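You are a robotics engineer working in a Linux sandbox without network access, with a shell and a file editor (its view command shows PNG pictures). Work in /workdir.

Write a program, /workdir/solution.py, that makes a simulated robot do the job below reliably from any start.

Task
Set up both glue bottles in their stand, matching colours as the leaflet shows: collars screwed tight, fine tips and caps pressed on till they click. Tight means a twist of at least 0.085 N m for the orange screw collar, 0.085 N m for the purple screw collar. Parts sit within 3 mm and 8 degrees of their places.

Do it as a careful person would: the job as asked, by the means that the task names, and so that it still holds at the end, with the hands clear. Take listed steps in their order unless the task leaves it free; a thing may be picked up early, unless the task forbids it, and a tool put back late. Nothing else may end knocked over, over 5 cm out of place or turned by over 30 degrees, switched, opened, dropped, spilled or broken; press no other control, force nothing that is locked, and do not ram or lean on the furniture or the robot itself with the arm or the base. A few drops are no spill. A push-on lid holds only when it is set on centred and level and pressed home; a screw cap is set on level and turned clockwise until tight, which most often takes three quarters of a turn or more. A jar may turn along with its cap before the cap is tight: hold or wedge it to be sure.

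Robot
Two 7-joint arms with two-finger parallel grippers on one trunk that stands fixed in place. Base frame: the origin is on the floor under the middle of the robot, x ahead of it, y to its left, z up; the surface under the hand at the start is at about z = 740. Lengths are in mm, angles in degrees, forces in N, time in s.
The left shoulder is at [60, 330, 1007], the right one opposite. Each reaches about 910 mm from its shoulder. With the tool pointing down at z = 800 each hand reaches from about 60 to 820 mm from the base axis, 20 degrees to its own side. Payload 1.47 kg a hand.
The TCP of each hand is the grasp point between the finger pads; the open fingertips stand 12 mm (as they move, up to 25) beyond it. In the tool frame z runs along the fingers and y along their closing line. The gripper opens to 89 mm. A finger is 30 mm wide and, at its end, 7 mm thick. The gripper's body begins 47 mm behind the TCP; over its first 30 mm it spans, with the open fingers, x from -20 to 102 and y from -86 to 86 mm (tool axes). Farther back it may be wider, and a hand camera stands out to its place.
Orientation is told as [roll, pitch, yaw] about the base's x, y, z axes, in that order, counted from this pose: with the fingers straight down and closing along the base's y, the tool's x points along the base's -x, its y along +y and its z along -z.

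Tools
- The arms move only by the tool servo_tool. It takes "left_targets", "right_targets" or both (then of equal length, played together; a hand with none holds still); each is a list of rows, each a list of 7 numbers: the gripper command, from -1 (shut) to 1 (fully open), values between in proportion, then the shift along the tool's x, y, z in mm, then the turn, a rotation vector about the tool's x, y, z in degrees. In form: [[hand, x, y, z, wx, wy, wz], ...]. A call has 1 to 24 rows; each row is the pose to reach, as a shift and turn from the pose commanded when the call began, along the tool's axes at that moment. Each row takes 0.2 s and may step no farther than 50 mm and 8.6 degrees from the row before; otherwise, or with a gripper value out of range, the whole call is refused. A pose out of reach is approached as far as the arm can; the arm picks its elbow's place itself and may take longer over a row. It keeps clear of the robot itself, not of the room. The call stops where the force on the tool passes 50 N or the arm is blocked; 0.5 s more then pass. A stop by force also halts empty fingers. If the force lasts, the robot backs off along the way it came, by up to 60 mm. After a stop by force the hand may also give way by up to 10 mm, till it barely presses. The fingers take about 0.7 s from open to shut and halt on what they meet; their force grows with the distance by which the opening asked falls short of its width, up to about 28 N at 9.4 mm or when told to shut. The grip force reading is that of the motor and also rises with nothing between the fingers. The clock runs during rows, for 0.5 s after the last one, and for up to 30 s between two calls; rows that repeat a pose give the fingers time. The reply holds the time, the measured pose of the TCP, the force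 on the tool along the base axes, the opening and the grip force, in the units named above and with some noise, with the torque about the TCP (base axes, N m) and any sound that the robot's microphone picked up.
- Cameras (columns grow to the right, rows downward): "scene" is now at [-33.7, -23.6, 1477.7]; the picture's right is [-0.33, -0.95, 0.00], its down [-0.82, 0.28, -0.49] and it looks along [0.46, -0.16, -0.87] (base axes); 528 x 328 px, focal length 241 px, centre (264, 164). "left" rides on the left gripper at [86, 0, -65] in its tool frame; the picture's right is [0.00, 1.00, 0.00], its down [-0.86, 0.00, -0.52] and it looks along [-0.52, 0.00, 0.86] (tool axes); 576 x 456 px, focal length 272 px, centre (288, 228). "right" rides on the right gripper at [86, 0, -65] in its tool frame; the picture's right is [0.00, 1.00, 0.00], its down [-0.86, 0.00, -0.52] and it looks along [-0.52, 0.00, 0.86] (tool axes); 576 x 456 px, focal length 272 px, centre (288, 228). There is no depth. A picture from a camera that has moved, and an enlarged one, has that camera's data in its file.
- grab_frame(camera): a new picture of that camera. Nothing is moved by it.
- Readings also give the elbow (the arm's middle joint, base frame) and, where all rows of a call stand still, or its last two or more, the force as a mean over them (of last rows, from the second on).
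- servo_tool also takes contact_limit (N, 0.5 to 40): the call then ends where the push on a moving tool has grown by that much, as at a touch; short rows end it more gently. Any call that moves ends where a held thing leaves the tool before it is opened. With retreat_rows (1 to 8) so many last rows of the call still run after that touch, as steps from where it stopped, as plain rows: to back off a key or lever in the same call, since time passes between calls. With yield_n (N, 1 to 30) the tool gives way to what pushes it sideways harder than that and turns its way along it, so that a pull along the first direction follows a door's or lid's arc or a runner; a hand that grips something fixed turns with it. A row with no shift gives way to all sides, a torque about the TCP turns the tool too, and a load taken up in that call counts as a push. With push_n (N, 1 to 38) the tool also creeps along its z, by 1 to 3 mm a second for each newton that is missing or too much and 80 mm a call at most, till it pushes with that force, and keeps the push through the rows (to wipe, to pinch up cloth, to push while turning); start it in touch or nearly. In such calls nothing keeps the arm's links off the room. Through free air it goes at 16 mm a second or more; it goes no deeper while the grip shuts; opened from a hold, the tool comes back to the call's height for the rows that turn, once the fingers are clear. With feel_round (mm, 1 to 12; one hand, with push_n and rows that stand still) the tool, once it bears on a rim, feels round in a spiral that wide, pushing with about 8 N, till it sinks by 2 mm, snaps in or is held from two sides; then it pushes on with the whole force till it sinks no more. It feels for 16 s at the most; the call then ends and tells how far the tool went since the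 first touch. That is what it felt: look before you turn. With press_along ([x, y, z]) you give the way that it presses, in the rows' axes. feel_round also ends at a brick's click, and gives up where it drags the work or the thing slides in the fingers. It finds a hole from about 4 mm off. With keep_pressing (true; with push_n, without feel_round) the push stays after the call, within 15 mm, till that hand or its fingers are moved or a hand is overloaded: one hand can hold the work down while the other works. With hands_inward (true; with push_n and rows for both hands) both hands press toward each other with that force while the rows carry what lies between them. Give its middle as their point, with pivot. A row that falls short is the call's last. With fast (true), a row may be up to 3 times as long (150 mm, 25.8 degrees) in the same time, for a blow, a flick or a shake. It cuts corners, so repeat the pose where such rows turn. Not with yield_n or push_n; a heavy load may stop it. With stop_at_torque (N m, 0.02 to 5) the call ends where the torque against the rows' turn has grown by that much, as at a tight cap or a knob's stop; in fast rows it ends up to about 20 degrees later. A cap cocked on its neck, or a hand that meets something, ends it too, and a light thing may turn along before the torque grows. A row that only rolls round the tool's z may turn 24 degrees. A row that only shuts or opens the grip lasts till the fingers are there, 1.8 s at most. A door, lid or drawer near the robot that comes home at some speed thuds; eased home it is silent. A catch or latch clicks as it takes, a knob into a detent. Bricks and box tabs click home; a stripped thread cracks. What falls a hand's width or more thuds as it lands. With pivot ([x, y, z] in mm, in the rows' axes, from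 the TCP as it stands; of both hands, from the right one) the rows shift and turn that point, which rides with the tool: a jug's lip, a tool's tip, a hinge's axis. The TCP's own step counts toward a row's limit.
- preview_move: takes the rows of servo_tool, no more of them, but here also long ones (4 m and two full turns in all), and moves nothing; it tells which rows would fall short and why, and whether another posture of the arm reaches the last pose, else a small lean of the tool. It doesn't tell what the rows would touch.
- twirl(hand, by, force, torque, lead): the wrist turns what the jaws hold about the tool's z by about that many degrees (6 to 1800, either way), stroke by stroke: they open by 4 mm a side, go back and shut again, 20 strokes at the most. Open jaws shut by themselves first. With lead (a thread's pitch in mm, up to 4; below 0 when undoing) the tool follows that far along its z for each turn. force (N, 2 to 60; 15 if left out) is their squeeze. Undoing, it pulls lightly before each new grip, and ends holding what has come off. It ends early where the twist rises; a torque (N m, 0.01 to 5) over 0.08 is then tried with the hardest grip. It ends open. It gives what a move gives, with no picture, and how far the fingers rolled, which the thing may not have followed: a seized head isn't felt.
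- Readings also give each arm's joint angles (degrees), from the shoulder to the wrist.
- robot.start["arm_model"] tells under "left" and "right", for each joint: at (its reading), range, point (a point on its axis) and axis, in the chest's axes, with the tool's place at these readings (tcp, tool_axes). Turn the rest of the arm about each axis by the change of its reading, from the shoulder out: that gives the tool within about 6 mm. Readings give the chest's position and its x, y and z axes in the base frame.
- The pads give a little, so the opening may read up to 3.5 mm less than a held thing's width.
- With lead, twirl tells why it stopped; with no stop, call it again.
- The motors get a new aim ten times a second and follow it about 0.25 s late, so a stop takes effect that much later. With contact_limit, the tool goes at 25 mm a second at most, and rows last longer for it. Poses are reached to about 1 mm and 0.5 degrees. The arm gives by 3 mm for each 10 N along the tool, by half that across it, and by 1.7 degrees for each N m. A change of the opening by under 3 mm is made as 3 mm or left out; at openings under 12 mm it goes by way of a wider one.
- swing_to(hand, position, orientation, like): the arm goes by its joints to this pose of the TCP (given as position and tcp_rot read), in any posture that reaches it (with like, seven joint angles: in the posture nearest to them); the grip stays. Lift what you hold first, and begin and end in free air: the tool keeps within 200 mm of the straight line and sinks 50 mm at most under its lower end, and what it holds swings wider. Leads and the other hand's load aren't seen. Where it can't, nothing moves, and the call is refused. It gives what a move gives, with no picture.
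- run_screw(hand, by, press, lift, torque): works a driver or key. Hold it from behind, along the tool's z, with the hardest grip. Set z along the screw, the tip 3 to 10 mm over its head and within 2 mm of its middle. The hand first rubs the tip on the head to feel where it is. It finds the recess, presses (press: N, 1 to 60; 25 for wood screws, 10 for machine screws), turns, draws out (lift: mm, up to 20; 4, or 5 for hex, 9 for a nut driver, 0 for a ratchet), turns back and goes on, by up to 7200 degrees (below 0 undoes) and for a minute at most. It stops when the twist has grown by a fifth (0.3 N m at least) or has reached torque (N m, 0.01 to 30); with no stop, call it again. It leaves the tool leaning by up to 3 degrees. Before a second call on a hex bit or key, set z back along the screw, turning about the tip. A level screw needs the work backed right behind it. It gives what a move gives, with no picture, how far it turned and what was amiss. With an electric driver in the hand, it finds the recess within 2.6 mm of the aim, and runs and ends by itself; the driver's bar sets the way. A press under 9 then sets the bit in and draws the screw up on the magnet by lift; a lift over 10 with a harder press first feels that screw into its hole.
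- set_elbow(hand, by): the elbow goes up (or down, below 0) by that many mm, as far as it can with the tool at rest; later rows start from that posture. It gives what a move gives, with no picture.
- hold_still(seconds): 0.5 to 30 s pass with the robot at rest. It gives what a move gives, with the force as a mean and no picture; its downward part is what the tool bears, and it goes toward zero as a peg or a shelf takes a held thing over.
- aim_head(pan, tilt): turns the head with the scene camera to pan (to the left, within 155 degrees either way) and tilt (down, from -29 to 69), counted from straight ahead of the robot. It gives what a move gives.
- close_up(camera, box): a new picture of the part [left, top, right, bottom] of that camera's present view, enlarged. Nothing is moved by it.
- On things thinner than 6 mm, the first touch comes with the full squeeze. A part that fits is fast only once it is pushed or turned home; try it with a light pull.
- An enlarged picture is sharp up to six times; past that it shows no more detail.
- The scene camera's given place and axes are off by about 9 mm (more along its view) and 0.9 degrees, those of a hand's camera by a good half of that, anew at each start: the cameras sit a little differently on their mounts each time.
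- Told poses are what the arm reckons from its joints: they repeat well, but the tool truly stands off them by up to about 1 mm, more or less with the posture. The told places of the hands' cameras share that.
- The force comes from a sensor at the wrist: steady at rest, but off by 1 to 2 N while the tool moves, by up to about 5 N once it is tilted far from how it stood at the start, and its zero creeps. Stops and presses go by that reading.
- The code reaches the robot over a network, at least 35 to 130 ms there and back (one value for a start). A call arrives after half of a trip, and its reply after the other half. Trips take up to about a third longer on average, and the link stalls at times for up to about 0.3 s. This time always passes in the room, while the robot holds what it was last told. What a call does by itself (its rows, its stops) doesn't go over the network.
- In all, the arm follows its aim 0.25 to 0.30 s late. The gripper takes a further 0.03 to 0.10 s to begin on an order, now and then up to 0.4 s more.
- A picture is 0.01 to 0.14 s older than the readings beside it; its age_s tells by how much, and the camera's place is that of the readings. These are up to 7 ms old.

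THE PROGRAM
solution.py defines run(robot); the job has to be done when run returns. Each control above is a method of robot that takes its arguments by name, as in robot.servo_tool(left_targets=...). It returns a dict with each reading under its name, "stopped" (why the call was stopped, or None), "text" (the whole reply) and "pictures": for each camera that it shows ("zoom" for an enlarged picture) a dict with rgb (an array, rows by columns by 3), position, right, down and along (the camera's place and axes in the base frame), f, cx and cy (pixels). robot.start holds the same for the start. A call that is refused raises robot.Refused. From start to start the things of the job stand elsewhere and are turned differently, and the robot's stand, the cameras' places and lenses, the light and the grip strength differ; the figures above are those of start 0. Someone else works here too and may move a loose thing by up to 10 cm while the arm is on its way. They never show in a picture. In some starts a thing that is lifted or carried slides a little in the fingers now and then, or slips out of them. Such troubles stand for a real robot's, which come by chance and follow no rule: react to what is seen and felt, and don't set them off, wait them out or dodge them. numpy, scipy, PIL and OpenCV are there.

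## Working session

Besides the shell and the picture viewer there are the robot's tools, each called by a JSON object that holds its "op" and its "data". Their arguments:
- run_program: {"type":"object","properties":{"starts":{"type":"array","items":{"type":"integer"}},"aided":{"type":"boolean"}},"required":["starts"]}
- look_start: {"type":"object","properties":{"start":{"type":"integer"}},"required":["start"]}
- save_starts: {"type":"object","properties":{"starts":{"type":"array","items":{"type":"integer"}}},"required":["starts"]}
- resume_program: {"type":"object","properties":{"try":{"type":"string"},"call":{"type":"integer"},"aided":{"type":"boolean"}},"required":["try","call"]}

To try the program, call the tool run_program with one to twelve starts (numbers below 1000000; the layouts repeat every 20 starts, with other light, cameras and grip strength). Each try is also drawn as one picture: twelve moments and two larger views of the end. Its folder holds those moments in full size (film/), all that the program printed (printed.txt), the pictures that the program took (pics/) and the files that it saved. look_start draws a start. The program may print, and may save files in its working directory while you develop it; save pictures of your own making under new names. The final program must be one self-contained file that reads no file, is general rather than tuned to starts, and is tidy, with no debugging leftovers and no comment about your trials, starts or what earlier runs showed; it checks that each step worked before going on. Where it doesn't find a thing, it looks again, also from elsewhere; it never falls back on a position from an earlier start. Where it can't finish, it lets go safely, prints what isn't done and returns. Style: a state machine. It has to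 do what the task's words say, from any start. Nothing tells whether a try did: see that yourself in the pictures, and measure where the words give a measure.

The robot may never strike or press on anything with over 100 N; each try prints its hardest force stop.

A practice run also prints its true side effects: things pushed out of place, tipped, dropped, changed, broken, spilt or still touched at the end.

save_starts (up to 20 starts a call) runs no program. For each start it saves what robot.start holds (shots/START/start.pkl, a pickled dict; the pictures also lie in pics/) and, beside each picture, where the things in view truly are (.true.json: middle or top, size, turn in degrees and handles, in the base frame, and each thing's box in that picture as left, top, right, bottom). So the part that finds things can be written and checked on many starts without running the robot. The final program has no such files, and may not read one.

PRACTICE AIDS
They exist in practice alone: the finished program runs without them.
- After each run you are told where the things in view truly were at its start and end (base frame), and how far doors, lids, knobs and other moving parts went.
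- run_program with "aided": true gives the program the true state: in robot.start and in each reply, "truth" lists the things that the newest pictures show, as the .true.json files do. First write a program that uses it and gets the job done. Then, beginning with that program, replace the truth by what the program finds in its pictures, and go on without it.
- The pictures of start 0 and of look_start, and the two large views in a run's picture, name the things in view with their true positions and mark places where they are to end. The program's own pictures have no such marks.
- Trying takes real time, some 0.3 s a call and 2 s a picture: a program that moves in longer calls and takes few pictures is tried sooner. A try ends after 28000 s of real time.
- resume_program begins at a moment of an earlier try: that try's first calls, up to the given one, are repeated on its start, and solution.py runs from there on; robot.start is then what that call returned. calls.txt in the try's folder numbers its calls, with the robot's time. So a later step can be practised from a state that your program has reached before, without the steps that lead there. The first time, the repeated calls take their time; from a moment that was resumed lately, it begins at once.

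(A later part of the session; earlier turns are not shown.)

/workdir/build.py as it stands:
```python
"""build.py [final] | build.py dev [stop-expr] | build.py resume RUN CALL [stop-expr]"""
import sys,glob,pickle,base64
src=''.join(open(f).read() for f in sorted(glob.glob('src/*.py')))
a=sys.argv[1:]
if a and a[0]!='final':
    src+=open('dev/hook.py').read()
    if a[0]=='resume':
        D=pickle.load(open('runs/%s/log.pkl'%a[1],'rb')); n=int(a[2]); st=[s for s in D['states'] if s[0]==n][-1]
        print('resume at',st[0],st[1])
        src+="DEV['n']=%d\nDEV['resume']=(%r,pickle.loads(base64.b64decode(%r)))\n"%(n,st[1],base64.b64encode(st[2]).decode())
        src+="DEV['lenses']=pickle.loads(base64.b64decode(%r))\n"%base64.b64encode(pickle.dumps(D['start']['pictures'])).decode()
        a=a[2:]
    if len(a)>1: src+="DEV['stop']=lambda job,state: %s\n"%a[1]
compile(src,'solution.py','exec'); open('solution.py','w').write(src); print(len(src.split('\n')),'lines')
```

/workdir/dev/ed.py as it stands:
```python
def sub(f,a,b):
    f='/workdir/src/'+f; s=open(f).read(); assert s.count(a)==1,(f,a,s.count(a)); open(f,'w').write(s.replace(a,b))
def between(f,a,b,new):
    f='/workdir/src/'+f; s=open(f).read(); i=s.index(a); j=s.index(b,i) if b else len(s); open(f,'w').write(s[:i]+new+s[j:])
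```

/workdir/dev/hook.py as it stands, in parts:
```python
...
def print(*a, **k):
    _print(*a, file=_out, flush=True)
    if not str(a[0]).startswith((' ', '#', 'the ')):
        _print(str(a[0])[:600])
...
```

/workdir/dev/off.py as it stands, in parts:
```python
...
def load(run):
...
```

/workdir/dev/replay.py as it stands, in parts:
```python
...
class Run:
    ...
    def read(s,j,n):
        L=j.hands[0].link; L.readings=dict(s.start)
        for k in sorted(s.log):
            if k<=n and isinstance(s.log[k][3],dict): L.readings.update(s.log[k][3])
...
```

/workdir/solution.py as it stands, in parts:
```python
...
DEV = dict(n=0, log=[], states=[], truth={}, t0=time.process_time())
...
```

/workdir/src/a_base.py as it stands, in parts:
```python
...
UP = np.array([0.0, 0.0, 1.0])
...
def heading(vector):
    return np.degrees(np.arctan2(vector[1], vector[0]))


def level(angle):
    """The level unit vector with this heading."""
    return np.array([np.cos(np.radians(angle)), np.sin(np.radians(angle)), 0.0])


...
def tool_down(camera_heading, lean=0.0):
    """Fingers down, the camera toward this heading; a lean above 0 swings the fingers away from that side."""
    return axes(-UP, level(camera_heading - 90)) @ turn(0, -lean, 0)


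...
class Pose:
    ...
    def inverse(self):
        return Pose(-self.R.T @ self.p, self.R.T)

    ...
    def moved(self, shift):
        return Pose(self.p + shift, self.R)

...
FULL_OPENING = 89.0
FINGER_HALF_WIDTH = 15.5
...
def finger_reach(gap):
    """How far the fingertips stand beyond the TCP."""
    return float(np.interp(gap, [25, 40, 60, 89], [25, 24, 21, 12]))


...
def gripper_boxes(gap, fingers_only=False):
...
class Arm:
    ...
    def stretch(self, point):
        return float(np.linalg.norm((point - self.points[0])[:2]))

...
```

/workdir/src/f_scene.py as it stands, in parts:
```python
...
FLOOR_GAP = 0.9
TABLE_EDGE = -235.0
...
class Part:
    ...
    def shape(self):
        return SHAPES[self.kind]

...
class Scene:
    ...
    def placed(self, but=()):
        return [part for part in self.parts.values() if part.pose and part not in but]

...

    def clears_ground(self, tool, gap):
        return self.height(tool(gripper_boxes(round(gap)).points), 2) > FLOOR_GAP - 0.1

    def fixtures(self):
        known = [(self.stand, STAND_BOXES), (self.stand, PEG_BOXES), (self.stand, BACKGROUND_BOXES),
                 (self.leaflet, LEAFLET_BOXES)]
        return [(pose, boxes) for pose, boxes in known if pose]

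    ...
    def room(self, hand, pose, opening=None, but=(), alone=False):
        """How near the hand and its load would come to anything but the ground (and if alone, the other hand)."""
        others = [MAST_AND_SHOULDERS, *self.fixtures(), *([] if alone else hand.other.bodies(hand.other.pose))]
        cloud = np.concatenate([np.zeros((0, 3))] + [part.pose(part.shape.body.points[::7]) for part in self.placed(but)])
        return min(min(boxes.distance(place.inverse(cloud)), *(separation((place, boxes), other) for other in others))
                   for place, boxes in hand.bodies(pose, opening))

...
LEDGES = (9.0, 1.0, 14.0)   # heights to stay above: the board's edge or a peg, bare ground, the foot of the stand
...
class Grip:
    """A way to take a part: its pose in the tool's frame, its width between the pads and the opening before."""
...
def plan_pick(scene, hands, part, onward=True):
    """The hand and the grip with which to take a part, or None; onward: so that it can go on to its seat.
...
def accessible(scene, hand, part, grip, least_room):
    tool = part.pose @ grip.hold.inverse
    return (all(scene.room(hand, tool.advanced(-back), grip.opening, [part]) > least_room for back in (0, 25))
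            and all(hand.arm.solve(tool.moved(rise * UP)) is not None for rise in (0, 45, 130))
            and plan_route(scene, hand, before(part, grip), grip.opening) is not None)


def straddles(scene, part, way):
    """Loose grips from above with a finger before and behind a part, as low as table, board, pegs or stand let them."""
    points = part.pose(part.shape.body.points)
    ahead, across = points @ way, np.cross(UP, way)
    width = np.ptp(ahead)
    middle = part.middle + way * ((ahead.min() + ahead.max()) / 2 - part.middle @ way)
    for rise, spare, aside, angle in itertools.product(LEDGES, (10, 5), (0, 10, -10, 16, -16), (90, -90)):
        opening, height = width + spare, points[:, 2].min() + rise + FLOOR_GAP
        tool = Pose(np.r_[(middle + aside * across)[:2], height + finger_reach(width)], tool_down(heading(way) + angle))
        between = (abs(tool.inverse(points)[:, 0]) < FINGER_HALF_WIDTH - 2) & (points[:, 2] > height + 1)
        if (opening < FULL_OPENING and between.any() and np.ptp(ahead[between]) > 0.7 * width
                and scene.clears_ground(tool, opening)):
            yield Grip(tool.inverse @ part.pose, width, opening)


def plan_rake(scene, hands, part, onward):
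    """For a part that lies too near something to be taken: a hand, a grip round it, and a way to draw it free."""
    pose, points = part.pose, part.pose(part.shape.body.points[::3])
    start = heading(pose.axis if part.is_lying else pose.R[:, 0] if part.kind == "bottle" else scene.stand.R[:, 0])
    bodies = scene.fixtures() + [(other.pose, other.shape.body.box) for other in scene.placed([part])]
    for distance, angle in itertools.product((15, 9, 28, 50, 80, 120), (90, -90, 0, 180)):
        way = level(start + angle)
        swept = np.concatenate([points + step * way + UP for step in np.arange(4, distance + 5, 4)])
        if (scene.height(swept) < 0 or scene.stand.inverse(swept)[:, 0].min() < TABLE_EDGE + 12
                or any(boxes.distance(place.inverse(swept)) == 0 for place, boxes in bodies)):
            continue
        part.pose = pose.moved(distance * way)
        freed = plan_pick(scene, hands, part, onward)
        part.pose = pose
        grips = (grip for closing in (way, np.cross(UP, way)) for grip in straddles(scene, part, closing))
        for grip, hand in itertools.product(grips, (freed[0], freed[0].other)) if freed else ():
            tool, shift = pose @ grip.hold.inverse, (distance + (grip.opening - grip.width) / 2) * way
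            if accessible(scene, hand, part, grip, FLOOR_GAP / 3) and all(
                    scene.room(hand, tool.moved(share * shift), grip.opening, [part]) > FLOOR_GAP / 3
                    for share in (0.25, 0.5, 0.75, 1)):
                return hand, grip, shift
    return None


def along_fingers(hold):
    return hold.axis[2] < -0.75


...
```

```bash
cd /workdir && python - <<'E'
import sys; sys.path.insert(0,'dev')
from ed import *
between('f_scene.py','''def straddles(scene, part, way):''','''def along_fingers(hold):''','''def straddles(scene, part, way):
    """Loose grips from above with a finger before and behind a part, as low as table, board, pegs or stand let them."""
    points = part.pose(part.shape.body.points)
    ahead, across = points @ way, np.cross(UP, way)
    width = np.ptp(ahead)
    middle = part.middle + way * ((ahead.min() + ahead.max()) / 2 - part.middle @ way)
    for rise, spare, aside, angle in itertools.product(LEDGES, (10, 5, 24), (0, 9, -9, 13, -13, 17, -17), (90, -90)):
        opening, height = width + spare, points[:, 2].min() + rise + FLOOR_GAP
        tool = Pose(np.r_[(middle + aside * across)[:2], height + finger_reach(width)], tool_down(heading(way) + angle))
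        between = (abs(tool.inverse(points)[:, 0]) < FINGER_HALF_WIDTH - 2) & (points[:, 2] > height + 1)
        if (opening < FULL_OPENING and between.any() and np.ptp(ahead[between]) > 0.7 * width
                and scene.clears_ground(tool, opening, 1)):
            yield Grip(tool.inverse @ part.pose, width, opening)


def plan_rake(scene, hands, part, onward):
    """For a part that lies too near something to be taken: a hand, a grip round it, and a way to draw it free."""
    pose, points = part.pose, part.pose(part.shape.body.points[::3])
    own = [pose.axis] if part.is_lying else [] if part.shape.round else [pose.R[:, 0]]
    ways = [level(heading(line) + angle) for line in (*own, scene.stand.R[:, 0]) for angle in (90, -90, 0, 180)]
    bodies = scene.fixtures() + [(other.pose, other.shape.body.box) for other in scene.placed([part])]
    for distance, way in itertools.product((15, 9, 28, 50, 80, 120), ways):
        swept = np.concatenate([points + step * way + UP for step in np.arange(4, distance + 5, 4)])
        if (scene.height(swept) < 0 or scene.stand.inverse(swept)[:, 0].min() < TABLE_EDGE + 12
                or any(boxes.distance(place.inverse(swept)) == 0 for place, boxes in bodies)):
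            continue
        grips = (grip for closing in (way, np.cross(UP, way)) for grip in straddles(scene, part, closing))
        for grip, hand in itertools.product(grips, sorted(hands, key=lambda each: each.arm.stretch(pose.p))):
            tool, shift = pose @ grip.hold.inverse, (distance + (grip.opening - grip.width) / 2) * way
            if all(scene.room(hand, tool.moved(share * shift), grip.opening, [part]) > FLOOR_GAP / 3
                   for share in np.linspace(0, 1, 5)) and accessible(scene, hand, part, grip, FLOOR_GAP / 3):
                part.pose = pose.moved(distance * way)
                freed, part.pose = plan_pick(scene, hands, part, onward), pose
                if freed:
                    return hand, grip, shift
                break
    return None


''')
sub('f_scene.py','''    def clears_ground(self, tool, gap):
        return self.height(tool(gripper_boxes(round(gap)).points), 2) > FLOOR_GAP - 0.1''','''    def clears_ground(self, tool, gap, margin=2.0):
        return self.height(tool(gripper_boxes(round(gap)).points), margin) > FLOOR_GAP - 0.1''')
E
(timeout 570 python t19.py 3 16 tip90 > v/t19a.txt 2>&1 &) ; timeout 570 python t19.py 2 16 tip0 tip90 cap0 > v/t19b.txt 2>&1; cat v/t19a.txt v/t19b.txt
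```

```text
slow tip rake handover 15
tip 90 0 {'rake handover': 11, 'handover': 5}
tip 0 0 {'direct': 6, 'NONE': 2, 'rake direct': 8}
slow tip rake handover 19
tip 90 0 {'rake handover': 15, 'NONE': 1}
cap 0 0 {'rake direct': 6, 'direct': 6, 'NONE': 2, 'relay handover': 2}
('tip', 0, 'NONE', np.int64(8), [-35.0, -11.0, -10.0], 0)
('tip', 0, 'NONE', np.int64(7), [35.0, 31.0, -10.0], 0)
('tip', 90, 'NONE', np.int64(9), [40.0, 54.0, -21.0], 88)
('cap', 0, 'NONE', np.int64(7), [-36.0, -34.0, -12.0], 0)
('cap', 0, 'NONE', np.int64(3), [-38.0, -20.0, -12.0], 0)
```

```bash
cd /workdir && grep -n "PICK .* \(tip\|cap\)" runs/037_start115/dev.txt | head; grep -c REFUSED runs/037_start115/dev.txt
```

```text
191:#465 t726 cpu38 PICK orange tip left
235:#550 t827 cpu41 PICK orange cap right
0
```

```bash
cd /workdir && python build.py resume 037_start115 465 "state is State.HAND_OVER" && cat >> solution.py <<'E'
_pp = plan_pick
def plan_pick(scene, hands, part, onward=True):
    if sys._getframe(1).f_code.co_name == 'pick' and not DEV.get('raked'):
        DEV['raked'] = True
        return None
    return _pp(scene, hands, part, onward)
_st = straddles
def straddles(scene, part, way):
    return _st(scene, part, way) if abs(way @ part.pose.axis) > 0.9 else ()
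E
```

```text
resume at 465 PICK
1989 lines
```

{"op": "resume_program", "data": {"try": "037_start115", "call": 465, "aided": true}}

```text
start 115: the program ran to its end; ended at 795 s after 53 calls; force stops 0; side effects: none; picture: runs/040_start115/film.png
truly, at the start (base frame, mm): orange label glue bottle middle [546.0, 145.0, 787.0], turned -23.0 degrees; purple label glue bottle middle [545.0, 211.0, 787.0], turned 108.0 degrees; orange screw collar middle [438.0, 345.0, 761.0], turned -14.0 degrees; orange fine tip middle [333.0, 394.0, 756.0], turned 15.0 degrees; orange tall cap middle [251.0, 153.0, 747.0], turned 152.0 degrees; purple screw collar middle [347.0, -22.0, 761.0], turned -161.0 degrees; purple fine tip middle [417.0, -121.0, 756.0], turned -16.0 degrees; purple tall cap middle [371.0, 340.0, 756.0], turned 28.0 degrees; glue bottle stand middle [480.0, 130.0, 763.0], turned -90.0 degrees; glue parts board middle [445.0, 130.0, 749.0], turned -90.0 degrees; glue bottle leaflet middle [718.0, 233.0, 873.0], turned -91.0 degrees; foam sticker f middle [590.0, -373.0, 754.0], turned -90.0 degrees
truly, at the end (base frame, mm): orange label glue bottle middle [478.0, 168.0, 793.0], turned 91.0 degrees; purple label glue bottle middle [528.0, 136.0, 761.0], turned 180.0 degrees; orange screw collar middle [478.0, 168.0, 832.0], turned -9.0 degrees; orange fine tip middle [279.0, 400.0, 747.0], turned 179.0 degrees; orange tall cap middle [251.0, 153.0, 747.0], turned 152.0 degrees; purple screw collar middle [347.0, -23.0, 761.0], turned -161.0 degrees; purple fine tip middle [417.0, -124.0, 756.0], turned -77.0 degrees; purple tall cap middle [372.0, 340.0, 756.0], turned 36.0 degrees; foam sticker o middle [590.0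, -505.0, 754.0], turned -90.0 degrees; red foam heart middle [587.0, -439.0, 754.0], turned -90.0 degrees; foam sticker f middle [590.0, -373.0, 754.0], turned -90.0 degrees
not done: purple bottle, purple collar, orange tip, purple tip, orange cap, purple cap
```

```bash
cd /workdir && grep -v "^      #.* [lr] p\[" runs/040_start115/dev.txt | cut -c1-190; python - <<'E'
import pickle
D=pickle.load(open('runs/040_start115/log.pkl','rb'))
for n,c,a,r in D['log'][:26]:
    if isinstance(r,dict):
        t=[x for x in r.get('truth',[]) if x['name']=='orange fine tip']
        print(n,c,r['left_position'],r['left_finger_gap'],r['left_gripper_force'],r['left_ft_force'],t and (t[0]['centre'],t[0]['tilt'],t[0]['yaw']), [l for l in r['text'].split('\n') if l.startswith('heard')])
E
```

```text
#465 t726 cpu0 PICK orange tip left
#466 t728 cpu0 RAKE orange tip left
    #470 reach_for orange tip sup 0.97 miss 0.12 c[334.9 393.7 755.7] tilt 90.9 hd 86 | err[-0.1 -0.3 -0.3] tilt 90 yaw -5.0
#476 t741 cpu0 FIND orange tip left
    #483 recog orange tip sup 0.99 miss 0.13 c[299.8 399.  746.4] tilt 91.0 hd 87 | err[-0.2  0.  -0.6] tilt 90 yaw 177.0
#483 t749 cpu1 PICK orange tip left
#484 t751 cpu1 RAKE orange tip left
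    #488 reach_for orange tip sup 0.97 miss 0.12 c[299.5 398.7 746.6] tilt 91.1 hd 88 | err[-0.5 -0.3 -0.4] tilt 90 yaw 177.0
#495 t765 cpu1 FIND orange tip left
    #502 recog orange tip sup 0.96 miss 0.13 c[279.4 400.1 746.3] tilt 91.0 hd 89 | err[ 0.4  0.1 -0.7] tilt 90 yaw 179.0
#502 t773 cpu2 PICK orange tip left
    #508 reach_for orange tip sup 1.00 miss 0.13 c[279.1 399.8 746.6] tilt 91.1 hd 89 | err[ 0.1 -0.2 -0.4] tilt 90 yaw 179.0
    #511 shut left gap 13.3 for 13.5
#512 t786 cpu2 FINISH orange tip left
      #513 stopped in row 12 (left hand): the force on the tool changed by as much as was asked; the commanded pose now lies on the row's line, as far along as t []
not done: purple bottle, purple collar, orange tip, purple tip, orange cap, purple cap
466 swing_to [289.8, 559.9, 1020.0] 88.8 0.0 [0.7, -0.1, -0.2] ([335.0, 394.0, 756.0], 90, -5.0) []
467 servo_tool [289.7, 559.9, 1020.0] 46.6 0.2 [1.0, 0.1, -0.1] ([335.0, 394.0, 756.0], 90, -5.0) []
468 swing_to [334.1, 394.3, 879.7] 46.6 0.0 [0.1, 0.5, 0.0] ([335.0, 394.0, 756.0], 90, -5.0) []
469 servo_tool [333.9, 394.0, 805.4] 46.6 0.1 [0.2, 0.4, -0.3] ([335.0, 394.0, 756.0], 90, -5.0) []Traceback (most recent call last):
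  File "<stdin>", line 6, in <module>
KeyError: 'left_position'
```

```bash
cd /workdir && python - <<'E'
import pickle
D=pickle.load(open('runs/040_start115/log.pkl','rb'))
for n,c,a,r in D['log'][4:32]:
    if isinstance(r,dict) and 'left_position' in r and (n<477 or n>488):
        t=[x for x in r.get('truth',[]) if x['name']=='orange fine tip']
        print(n,c,r['left_position'],r['left_finger_gap'],r['left_gripper_force'],r['left_ft_force'],t and (t[0]['centre'],t[0]['tilt'],t[0]['yaw']), [l for l in r['text'].split('\n') if l.startswith('heard')])
E
```

```text
471 servo_tool [334.8, 394.0, 791.0] 46.6 0.1 [0.4, 0.4, -0.1] ([335.0, 394.0, 756.0], 90, -5.0) []
472 servo_tool [335.6, 393.7, 774.5] 46.6 0.1 [0.2, 0.3, 0.2] ([335.0, 394.0, 756.0], 90, -5.0) []
473 servo_tool [335.4, 393.8, 774.6] 37.4 27.9 [0.2, 0.3, 0.0] ([335.0, 394.0, 756.0], 90, -5.0) []
474 servo_tool [315.0, 395.3, 774.9] 37.4 27.8 [0.4, 0.2, 0.0] ([315.0, 396.0, 756.0], 90, -5.0) []
475 servo_tool [315.1, 395.3, 774.9] 47.4 0.1 [0.6, 0.2, -0.1] ([300.0, 399.0, 747.0], 90, 177.0) []
476 servo_tool [315.4, 395.3, 834.7] 47.4 0.1 [0.7, 0.4, -0.1] ([300.0, 399.0, 747.0], 90, 177.0) []
489 servo_tool [299.7, 398.2, 781.8] 47.4 0.0 [0.4, 0.1, -0.3] ([300.0, 399.0, 747.0], 90, 177.0) []
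490 servo_tool [298.9, 398.9, 781.7] 47.4 0.1 [0.4, 0.6, -0.2] ([300.0, 399.0, 747.0], 90, 177.0) []
491 servo_tool [299.5, 399.2, 765.7] 47.4 0.0 [0.4, 0.1, 0.0] ([300.0, 399.0, 747.0], 90, 177.0) []
492 servo_tool [299.5, 401.5, 766.3] 37.4 27.7 [-0.4, 9.4, 0.2] ([299.0, 402.0, 746.0], 92, 180.0) []
493 servo_tool [279.9, 400.2, 766.1] 37.4 27.3 [0.3, 0.3, 0.1] ([279.0, 401.0, 746.0], 93, 180.0) []
494 servo_tool [280.0, 400.2, 766.1] 47.4 0.0 [0.3, 0.1, 0.1] ([279.0, 400.0, 747.0], 90, 179.0) []
495 servo_tool [279.0, 400.2, 826.1] 47.4 0.1 [0.2, 0.2, 0.3] ([279.0, 400.0, 747.0], 90, 179.0) []
496 servo_tool [279.0, 400.2, 826.0] 88.4 0.0 [0.3, 0.4, 0.2] ([279.0, 400.0, 747.0], 90, 179.0) []
497 servo_tool [279.1, 399.2, 880.1] 88.4 0.0 [0.4, -0.1, -0.1] ([279.0, 400.0, 747.0], 90, 179.0) []
```

```bash
cd /workdir && python - <<'E'
import sys; sys.path.insert(0,'dev')
from ed import *
sub('f_scene.py','''            tool, shift = pose @ grip.hold.inverse, (distance + (grip.opening - grip.width) / 2) * way
''','''            tool = pose @ grip.hold.inverse
            shift = (distance + abs(tool.R[:, 1] @ way) * (grip.opening - grip.width) / 2) * way
''')
E
cat runs/037_start114/printed.txt; grep -n -B16 -A10 "passed\|over 50\|50 N" runs/037_start114/dev.txt | cut -c1-220 | head -70; grep -n "stopped" runs/037_start114/dev.txt | cut -c1-200
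```

```text
PICK: the orange collar is not where it was
ALIGN: the purple tip slipped out
ALIGN: the purple tip slipped out
both glue bottles are set up
216-#662 t1001 cpu27 PRESS orange tip right
217-      #663 r p[580.3  19.6 884.3] r[  -0.1   -0.7 -179.9] F[-1.1  0.3  0.7] T[0.01, -0.12, 0.01] gap 8.8
218-      #664 r p[580.6  18.7 881.6] r[  -0.1   -0.9 -179.9] F[-0.4 -0.3  0.7] T[0.08, -0.06, 0.01] gap 8.8
219-      #665 r p[580.5  18.8 881.1] r[  -0.2   -1.2 -180. ] F[ 0.  -0.3  3.6] T[0.05, -0.06, 0.0] gap 8.8
220-      #666 r p[579.7  18.9 880.5] r[  -0.3   -1.1 -180. ] F[ 0.5 -0.7  5.6] T[0.05, -0.03, 0.01] gap 8.8
221-      #667 r p[580.4  18.8 879.9] r[  -0.4   -0.9 -180. ] F[ 0.4 -0.4  7.7] T[0.08, -0.11, 0.0] gap 8.8
222-      #668 r p[580.5  18.9 879.5] r[  -0.2   -1.  -180. ] F[ 0.2 -0.6 10.5] T[0.06, -0.05, 0.0] gap 8.8
223-      #669 r p[580.4  19.1 879.4] r[  0.   -0.8 180. ] F[ 0.  -1.3 13.3] T[0.05, -0.1, 0.0] gap 8.8
224-      #670 r p[580.1  19.  879.2] r[ -0.1  -0.9 180. ] F[ 1.5 -0.6 14.7] T[0.11, -0.09, 0.0] gap 8.8
225-      #671 r p[580.2  19.1 879. ] r[ -0.1  -0.9 180. ] F[ 0.5 -1.1 17.6] T[0.06, -0.06, 0.0] gap 8.8
226-      #672 r p[580.2  19.  877.8] r[  -0.2   -1.  -179.7] F[ 1.6  0.  19.6] T[0.1, -0.07, 0.01] gap 8.8
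227-      #673 r p[580.   19.  877.8] r[  -0.2   -0.9 -179.7] F[ 1.4 -0.6 22. ] T[0.09, -0.13, 0.01] gap 8.8
228-      #674 r p[579.5  19.2 876.9] r[  -0.2   -1.  -179.7] F[ 0.7 -0.5 25.1] T[0.12, -0.06, 0.02] gap 8.8
229-      #675 r p[579.2  19.1 875.5] r[ -0.2  -1.2 179.8] F[-0.1 -0.6 25.8] T[0.06, -0.05, 0.02] gap 8.8
230-      #676 r p[579.4  18.8 874.4] r[ -0.3  -1.2 179.8] F[-1.2 -0.3 27.3] T[0.07, -0.05, 0.01] gap 8.8
231-      #677 r p[579.7  18.8 874. ] r[  -0.4   -1.3 -179.7] F[-1.  -0.8 29.9] T[0.1, 0.03, 0.02] gap 8.8
232:      #678 stopped in row 2 (right hand): the force on the tool passed its limit at 50 N (the readings are from after the stop); the commanded pose is now the me ['heard: snap']
233-      #678 r p[579.2  19.1 870.2] r[   0.1   -1.  -179.7] F[-0.2 -0.4  2.1] T[0.1, -0.06, -0.01] gap 8.8
234-    #678 press -> (True, np.float64(-2.928333801923827))
235-#680 t1020 cpu27 CHECK orange tip right
236-    #689 measure_fitted orange bottle sup 0.88 miss 0.12 c[579.2  18.7 794. ] tilt 0.1 hd 90 | err[ 0.2 -0.3  1. ] tilt 0 yaw -89.0
237-    #689 measure_fitted orange collar sup 0.97 miss 0.09 c[579.1  18.8 831.9] tilt 0.0 hd 89 | err[ 0.1 -0.2 -0.1] tilt 0 yaw 134.0
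238-    #689 check orange tip sup 0.82 miss 0.20 c[578.9  19.  854.1] tilt 0.9 hd 90 | err[-0.1 -0.   0.1] tilt 0 yaw -71.0
239-the orange tip is in its place
240-#689 t1033 cpu28 FIND purple tip right
241-    #696 recog purple tip sup 0.98 miss 0.11 c[395.8 148.9 747.6] tilt 112.5 hd 174 | err[-0.2 -0.1 -0.4] tilt 113 yaw -136.0
242-#696 t1042 cpu28 PICK purple tip right
103:      #397 stopped in row 5 (left hand): the torque grew by the amount asked; the commanded pose is now the measured one []
132:      #456 stopped in row 8 (left hand): the torque grew by the amount asked; the commanded pose is now the measured one []
186:      #569 stopped in row 16 (left hand): the torque grew by the amount asked; the commanded pose is now the measured one []
232:      #678 stopped in row 2 (right hand): the force on the tool passed its limit at 50 N (the readings are from after the stop); the commanded pose is now the me ['heard: snap']
249:      #728 stopped (right hand): the held thing left the tool; the commanded pose is now the measured one ['heard: thud']
266:      #822 stopped (right hand): the held thing left the tool; the commanded pose is now the measured one ['heard: thud']
```

```bash
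cd /workdir && cat src/c_stand.py src/d_leaflet.py; sed -n 120,250p src/e_parts.py
```

```text
# ---------------------------------------------------------------------- the stand, and camera calibration

STAND_HEIGHT = 37.0
SOCKETS = {"orange": np.array([0, 40.0, 0]), "purple": np.array([0, -40.0, 0])}
RING_CORNER_CENTRE = np.array([4.0, 12.5])
RING_CORNER_RADIUS = 14.3
RING_WIDTH = 3.7


def ring_distance(points):
    """How far level points lie outside the outer edge of a ring round the origin."""
    beyond = abs(points[..., :2]) - RING_CORNER_CENTRE
    return np.linalg.norm(np.maximum(beyond, 0), axis=-1) + np.minimum(beyond.max(axis=-1), 0) - RING_CORNER_RADIUS


def ring_outline():
    """Points of a ring's outer edge, and the edge's direction there."""
    normals = np.array([level(angle) for angle in np.arange(7.5, 360, 15)])
    corners = np.sign(normals) * [*RING_CORNER_CENTRE, 0] + RING_CORNER_RADIUS * normals
    sides = [(level(angle) * (reach + RING_CORNER_RADIUS) + level(angle + 90) * along, level(angle))
             for angle, reach, half in zip((0, 90, 180, 270), [*RING_CORNER_CENTRE] * 2, [*RING_CORNER_CENTRE[::-1]] * 2)
             for along in np.linspace(-half, half, int(half / 1.3))]
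    points, normals = np.r_[corners, [s[0] for s in sides]], np.r_[normals, [s[1] for s in sides]]
    return points, np.cross(UP, normals)


def spot_stand(view, around, radius, turns):
    """The best match of the pair of rings at the height of a point: its strength and the stand's pose."""
    pitch = max(1.0, 1.2 / view.scale(around)) if radius < 100 else 2.0
    ground = grid(around - radius - 70, around + radius + 70, pitch) + around[2] * UP
    pixels = view.project(ground)
    maps = {colour: sample(view.tints[colour], pixels, 0.0) for colour in COLOURS}
    patch = grid((-34, -34), (34.1, 34.1), pitch)
    patch -= patch.mean(axis=(0, 1))
    best = (-1.0, None)
    for angle in turns:
        rotation = turn(0, 0, angle)
        outside = ring_distance(patch @ rotation)
        ring, rim = abs(outside + RING_WIDTH / 2) < RING_WIDTH / 2, abs(outside - 3.5) < 2
        kernel = (ring / ring.sum() - rim / rim.sum()).astype(np.float32)
        matches = []
        for colour in COLOURS:
            shift = np.c_[np.eye(2), -(rotation @ SOCKETS[colour])[:2] / pitch]
            match = cv2.filter2D(maps[colour], -1, kernel)
            matches.append(np.maximum(cv2.warpAffine(match, shift, match.shape[::-1]), 0))
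        match = np.sqrt(matches[0] * matches[1]) * matches[1]
        row, column = np.unravel_index(match.argmax(), match.shape)
        if match[row, column] > best[0]:
            best = (float(match[row, column]), Pose(ground[row, column], rotation))
    return best


def find_stand(views, table):
    """The pose of the middle of the stand's top on which several views agree, or None."""
    around = np.array([480, 0, table + STAND_HEIGHT])
    spotted = [spot_stand(view, around, 330, range(0, 360, 10)) for view in views]
    groups = [[(strength, other) for strength, other in spotted if strength > 0.02
               and np.linalg.norm(other.p - pose.p) < 35 and other.R[:, 1] @ pose.R[:, 1] > 0.95]
              for _, pose in spotted]
    group = max(groups, key=lambda members: sum(strength for strength, _ in members))
    if len(group) < 2:
        return None
    across = np.mean([pose.R[:, 1] for _, pose in group], axis=0)
    return Pose(np.mean([pose.p for _, pose in group], axis=0), axes(UP, across))


class Calibration:
    """Fits the cameras' mounts, the offset between the arms and the stand's pose to views of the rings."""

    SPREAD = np.array([30, 30, 0.7, 10] + [8, 8, 8, 1, 1, 1, 0.6, 0.6, 0.6] * 2)
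    PRIOR_WEIGHT = 40

    def __init__(self, hands, views, stand):
        self.hands, self.views, self.guess = hands, views, stand
        points, tangents = ring_outline()
        self.points = np.concatenate([points + SOCKETS[colour] for colour in COLOURS])
        self.tangents = np.tile(tangents, (2, 1))
        self.colours = np.repeat(COLOURS, len(points))
        self.values = np.zeros(len(self.SPREAD))

    def apply(self, values):
        for hand, own in zip(self.hands, values[4:].reshape(2, 9)):
            hand.mount = Pose(CAMERA.p + own[:3], turn(*own[3:6]) @ CAMERA.R)
            hand.offset = own[6:]
        return Pose(self.guess.p + values[:3], turn(0, 0, values[3]) @ self.guess.R)

    def outline(self, view, stand):
        pixels = view.project(stand(self.points))
        tangents = unit(view.project(stand(self.points + 0.1 * self.tangents)) - pixels)
        return pixels, tangents[:, ::-1] * [-1, 1]

    def solve(self, sightings, tolerance):
        """Sightings hold a view, which points it shows, where it shows them and the edge's normals there."""
        def misses(values):
            stand = self.apply(values)
            return np.concatenate([((view.project(stand(self.points[shown])) - pixels[shown]) * normals[shown]).sum(axis=1)
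                                   / view.scale(stand.p) for view, shown, pixels, normals in sightings]
                                  + [np.tile(tolerance * values / self.SPREAD, self.PRIOR_WEIGHT)])
        result = least_squares(misses, self.values, loss="soft_l1", f_scale=tolerance, x_scale=self.SPREAD, max_nfev=12)
        self.values = result.x
        return self.apply(self.values), float(np.median(abs(result.fun[:-len(self.SPREAD) * self.PRIOR_WEIGHT])))

    def run(self):
        """The stand's pose, and the median miss of the rings' edges."""
        stand = self.apply(self.values)
        turns = heading(stand.R[:, 0]) + np.arange(-8, 9, 2)
        sightings = []
        for view in self.views:
            strength, apparent = spot_stand(view, stand.p, 30, turns)
            if strength > 0.02:
                sightings.append((view, view.shows(apparent(self.points)), *self.outline(view, apparent)))
        stand, miss = self.solve(sightings, 1.0)
        for reach, fine in ((3, False), (2, False), (1.2, True), (0.9, True)):
            sightings = []
            for view in self.views:
                pixels, normals = self.outline(view, stand)
                span = max(reach * view.scale(stand.p), 2)
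                orange, purple = (find_edges(view.rgb if fine else view.tints[colour], pixels, normals, span)[0]
                                  for colour in COLOURS)
                found = pixels + np.where(self.colours == "orange", orange, purple)[:, None] * normals
                sightings.append((view, view.shows(stand(self.points)), found, normals))
            stand, miss = self.solve(sightings, reach / 5)
        self.measure_wood(stand)
        return stand, miss

    def measure_wood(self, stand):
        """How orange the bare top of the stand looks to each camera."""
        points = stand(grid((-20, -8), (21, 9), 4.0))
        for hand in self.hands:
            hand.wood_tint = float(np.median([sample(view.tints["orange"], view.project(points))
                                              for view in self.views if view.hand is hand]))


# --------------------------------------------------------------------------------------------- the leaflet

def triangulate(first, first_pixels, second, second_pixels):
    """Where pairs of rays come nearest to each other, and how near."""
    a, b = first.rays(first_pixels), second.rays(second_pixels)
    base, cross = second.camera.p - first.camera.p, np.cross(a, b)
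    square = np.maximum((cross ** 2).sum(axis=-1, keepdims=True), 1e-9)
    on_a = first.camera.p + a * (np.cross(base, b) * cross).sum(axis=-1, keepdims=True) / square
    on_b = second.camera.p + b * (np.cross(base, a) * cross).sum(axis=-1, keepdims=True) / square
    return (on_a + on_b) / 2, np.linalg.norm(on_a - on_b, axis=-1)


def stereo_points(first, second):
    """The places of the features that two views share."""
    finder = cv2.SIFT_create(contrastThreshold=0.02)
    (keys, marks), (other_keys, other_marks) = (
        finder.detectAndCompute(cv2.cvtColor(view.rgb, cv2.COLOR_RGB2GRAY).astype(np.uint8), None)
        for view in (first, second))
    if len(keys) < 2 or len(other_keys) < 2:
        return np.zeros((0, 3))
    pairs = np.array([(keys[best.queryIdx].pt, other_keys[best.trainIdx].pt)
                      for best, second_best in cv2.BFMatcher().knnMatch(marks, other_marks, k=2)
                      if best.distance < 0.8 * second_best.distance]).reshape(-1, 2, 2)
    points, miss = triangulate(first, pairs[:, 0], second, pairs[:, 1])
    return points[miss < 3]


def find_leaflet(points, stand, table):
    """The printed face: origin in the middle of its foot, z up its slope, x out toward the robot; or None."""
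    points = points[(points[:, 2] > table + 25) & (points[:, 0] > stand.p[0] + 100)
                    & (np.linalg.norm((points - stand.p)[:, :2], axis=1) < 520)]
    if len(points) < 25:
        return None
    trios = points[np.random.default_rng(0).integers(len(points), size=(300, 3))]
    normals = unit(np.cross(trios[:, 1] - trios[:, 0], trios[:, 2] - trios[:, 0]))
    near = (abs(normals @ points.T - (normals * trios[:, 0]).sum(axis=1)[:, None]) < 5) & (abs(normals[:, :1]) > 0.5)
    face = points[near[near.sum(axis=1).argmax()]]
    if len(face) < 25:
        return None
    middle = face.mean(axis=0)
    normal = np.linalg.svd(face - middle, full_matrices=False)[2][2]
    normal *= -np.sign(normal[0])
    rotation = axes(UP - normal[2] * normal, np.cross(UP, normal))
    across = np.percentile((face - middle) @ rotation[:, 1], [1, 99]).mean()
    return Pose(middle + rotation @ [0, across, (table - middle[2]) / rotation[2, 2]], rotation)
    outward = unit(view.rays(pixels + normals) - view.rays(pixels))
    rows = np.c_[outward, np.radians(np.cross(pose(points) - middle, outward))]
    return rows, offsets / scale, inside - outside > 0.08, np.full(len(points), 1 / scale)


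def fit(kind, colour, views, guess, blinds=(), beside=(), reach=4.0, shift=20.0, tilt=30.0, frame=np.eye(3)):
    """Lay a part's outline on the edges in the views.

    Edges are sought within reach of the guess, which may be off by shift and tilt (along and about the frame's
    axes).  Beside lists the surfaces and poses of other things of the same colour.  Each view may slip a little.
    """
    paint, pose = SHAPES[kind].paint, guess
    covers = [sum(surface.mask(view, place) for surface, place in beside) for view in views]
    slips = np.zeros((len(views), 2))
    prior = block_diag(frame / np.square(shift) @ frame.T, frame / np.square(tilt) @ frame.T, np.eye(slips.size) / 0.3 ** 2)
    for stage, span in enumerate([reach, reach, reach * 0.7, reach / 2, max(reach / 3, 1.2), 1.0, 0.8, 0.8]):
        middle, equations = pose(paint.middle), []
        for view, covered, slip, own in zip(views, covers, slips, np.eye(len(views))):
            points, pixels, normals = paint.outline(view, pose, blinds, covered)
            if len(points) > 3:
                outline = points, pixels + view.scale(middle) * slip, normals
                rows, *rest = edge_equations(view, colour, outline, pose, middle, span, stage > 4)
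                equations.append((np.c_[rows, np.kron(own, normals)], *rest))
        if not equations:
            return Sighting(kind, guess, 0.0, np.inf)
        rows, misses, real, grain = map(np.concatenate, zip(*equations))
        so_far = np.r_[middle - guess(paint.middle), turn_of(pose.R @ guess.R.T), slips.ravel()]
        step = np.zeros(len(prior))
        for _ in range(4):
            weighted = rows.T * real / (8 * ((span / 4 + 0.3 * grain) ** 2 + (misses - rows @ step) ** 2))
            step = np.linalg.solve(weighted @ rows + prior, weighted @ misses - prior @ so_far)
        pose = pose.turned(step[3:6], middle).moved(step[:3])
        slips += step[6:].reshape(-1, 2)
    misses = abs(misses - rows @ step)
    support = (real & (misses < 0.4 + 0.6 * grain)).sum() / max(len(misses), 25)
    return Sighting(kind, pose, float(support), float(np.minimum(misses, 0.6).mean()))


def resting_rotations(shape, tilt, spin):
    """The ways in which a part may rest at one tilt, near enough for a fit to start from."""
    return [turn(0, 0, angle) @ turn(0, tilt, 0) @ turn(0, 0, spin)
            for angle in range(0, 360 if tilt % 180 else 1 if shape.round else 180, 30)]


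def neck_end(bottle, views, blinds):
    """A bottle's label looks alike both ways up: choose the way that fits the edges of its white ends."""
    shape = SHAPES["bottle"]

    def contrast(pose):
        falls = [np.zeros(1)]
        for view in views:
            points, pixels, normals = shape.body.outline(view, pose, blinds)
            white = abs(points[:, 2] - shape.paint.middle[2]) > 26
            if white.any():
                falls.append(find_edges(np.log(view.rgb + 25), pixels[white], normals[white], 2)[1])
        return np.minimum(np.concatenate(falls), 0.1).mean()

    ways = [bottle, bottle @ Pose(2 * shape.paint.middle, turn(0, 180, 0))]
    return max(ways, key=(lambda pose: pose.axis[2]) if abs(bottle.axis[2]) > 0.6 else contrast)


def unexplained(view, colour, known):
    """The pixels of this colour that none of the known surfaces accounts for."""
    mask = cv2.morphologyEx(view.coloured(colour).astype(np.uint8), cv2.MORPH_CLOSE, np.ones((3, 3)))
    for surface, pose in known:
        rim = 3 + 2 * int(min(1.5 * view.scale(pose.p), 8))
        if view.frames(pose.p, -200):
            mask &= 1 - cv2.dilate(surface.mask(view, pose), np.ones((rim, rim)))
    return mask


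def blobs(mask, least_area):
    """The patches of a mask, each as a mask, the largest first."""
    count, labels, stats, _ = cv2.connectedComponentsWithStats(cv2.morphologyEx(mask, cv2.MORPH_CLOSE, np.ones((5, 5))))
    areas = stats[:, cv2.CC_STAT_AREA]
    return [(labels == label).astype(np.uint8) for label in np.argsort(-areas) if label and areas[label] > least_area]


def centroid(mask):
    moments = cv2.moments(mask)
    return np.array([moments["m10"], moments["m01"]]) / max(moments["m00"], 1)


def overlay(shape, rotation, view, blob, ground):
    """Rest a part on the ground so that it covers a blob: how well it does, and its pose."""
    middle = centroid(blob)
    rise = -((shape.body.points - shape.paint.middle) @ rotation[2]).min()
    height = ground(view.at_height(middle, TABLE + rise)) + rise
    pose = Pose(view.at_height(middle, height) - rotation @ shape.paint.middle, rotation)
    pose = pose.moved(view.at_height(middle, height) - view.at_height(centroid(shape.paint.mask(view, pose)), height))
    mask = shape.paint.mask(view, pose)
    return cv2.countNonZero(mask & blob) / max(cv2.countNonZero(mask | blob), 1), pose


def recognise(colour, blob, views, ground, blinds, beside):
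    """The parts that best explain a blob of the first view and all the views' edges, the best first."""
    guesses = []
    for kind, shape in SHAPES.items():
        for rest in shape.rests:
            overlays = [(*overlay(shape, rotation, views[0], blob, ground), kind)
                        for rotation in resting_rotations(shape, *rest)]
            guesses += sorted(overlays, key=lambda guess: -guess[0])[:4]
    guesses.sort(key=lambda guess: -guess[0])
    sightings = [fit(kind, colour, views, pose, blinds, beside, reach=6) for _, pose, kind in guesses[:18]]
    masks = [SHAPES[each.kind].paint.mask(views[0], each.pose) for each in sightings]
    sightings = sorted((each for each, mask in zip(sightings, masks) if (mask & blob).sum() > 0.4 * mask.sum()),
                       key=lambda sighting: -sighting.merit)
    return [replace(each, pose=neck_end(each.pose, views, blinds)) if each.kind == "bottle" else each
            for each in sightings if each.merit > sightings[0].merit - 0.1 and each.support > SURE]


def coloured_spots(colour, views, low, high, blinds, known):
    """The places between two corners on which the views agree that something new has this colour, the surest first."""
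    pitch = 3.0
    ground = grid(low, high, pitch)
    heights = np.arange(low[2], high[2], 6.0)
    space = np.concatenate([ground + height * UP for height in heights])
    votes = np.array([sample(unexplained(view, colour, known), view.project(space), 0) for view in views]) > 0
    likely = votes.sum(axis=0) >= 2
    shown = np.array([view.shows(space[likely], blinds) for view in views])
    count = (votes[:, likely] & shown).sum(axis=0)
    score = np.zeros(likely.shape, np.float32)
    score[likely] = (count >= 2) * (count / (shown.sum(axis=0) + 0.5)) ** 3
    score = score.reshape(len(heights), *ground.shape[:2])
    total, moment = (cv2.GaussianBlur(np.tensordot(weights, score, 1), (0, 0), 5 / pitch)
                     for weights in (np.ones(len(heights)), heights))
    peaks = (total == cv2.dilate(total, np.ones((11, 11)))) & (total > 0.08)
    spots = ground[peaks] + np.outer(moment[peaks] / total[peaks], UP)
    return spots[np.argsort(-total[peaks])]
```

```bash
cd /workdir && python build.py final && python - <<'E'
import ast,re
src=open('solution.py').read(); t=ast.parse(src)
names=[n.name for n in ast.walk(t) if isinstance(n,(ast.FunctionDef,ast.ClassDef))]+[x.id for n in t.body if isinstance(n,ast.Assign) for tt in n.targets for x in ast.walk(tt) if isinstance(x,ast.Name)]
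print([n for n in names if len(re.findall(r'\b%s\b'%n,src))<2 and not n.startswith('__')])
print(max(map(len,src.split('\n'))), [w for w in ('truth','DEV','open(','pickle') if w in src])
E
cp solution.py v/final_a.py
```

```text
1869 lines
['pick', 'hand_over', 'lay_down', 'align', 'stand_in', 'start_thread', 'check', 'regrip', 'recover']
126 []
```

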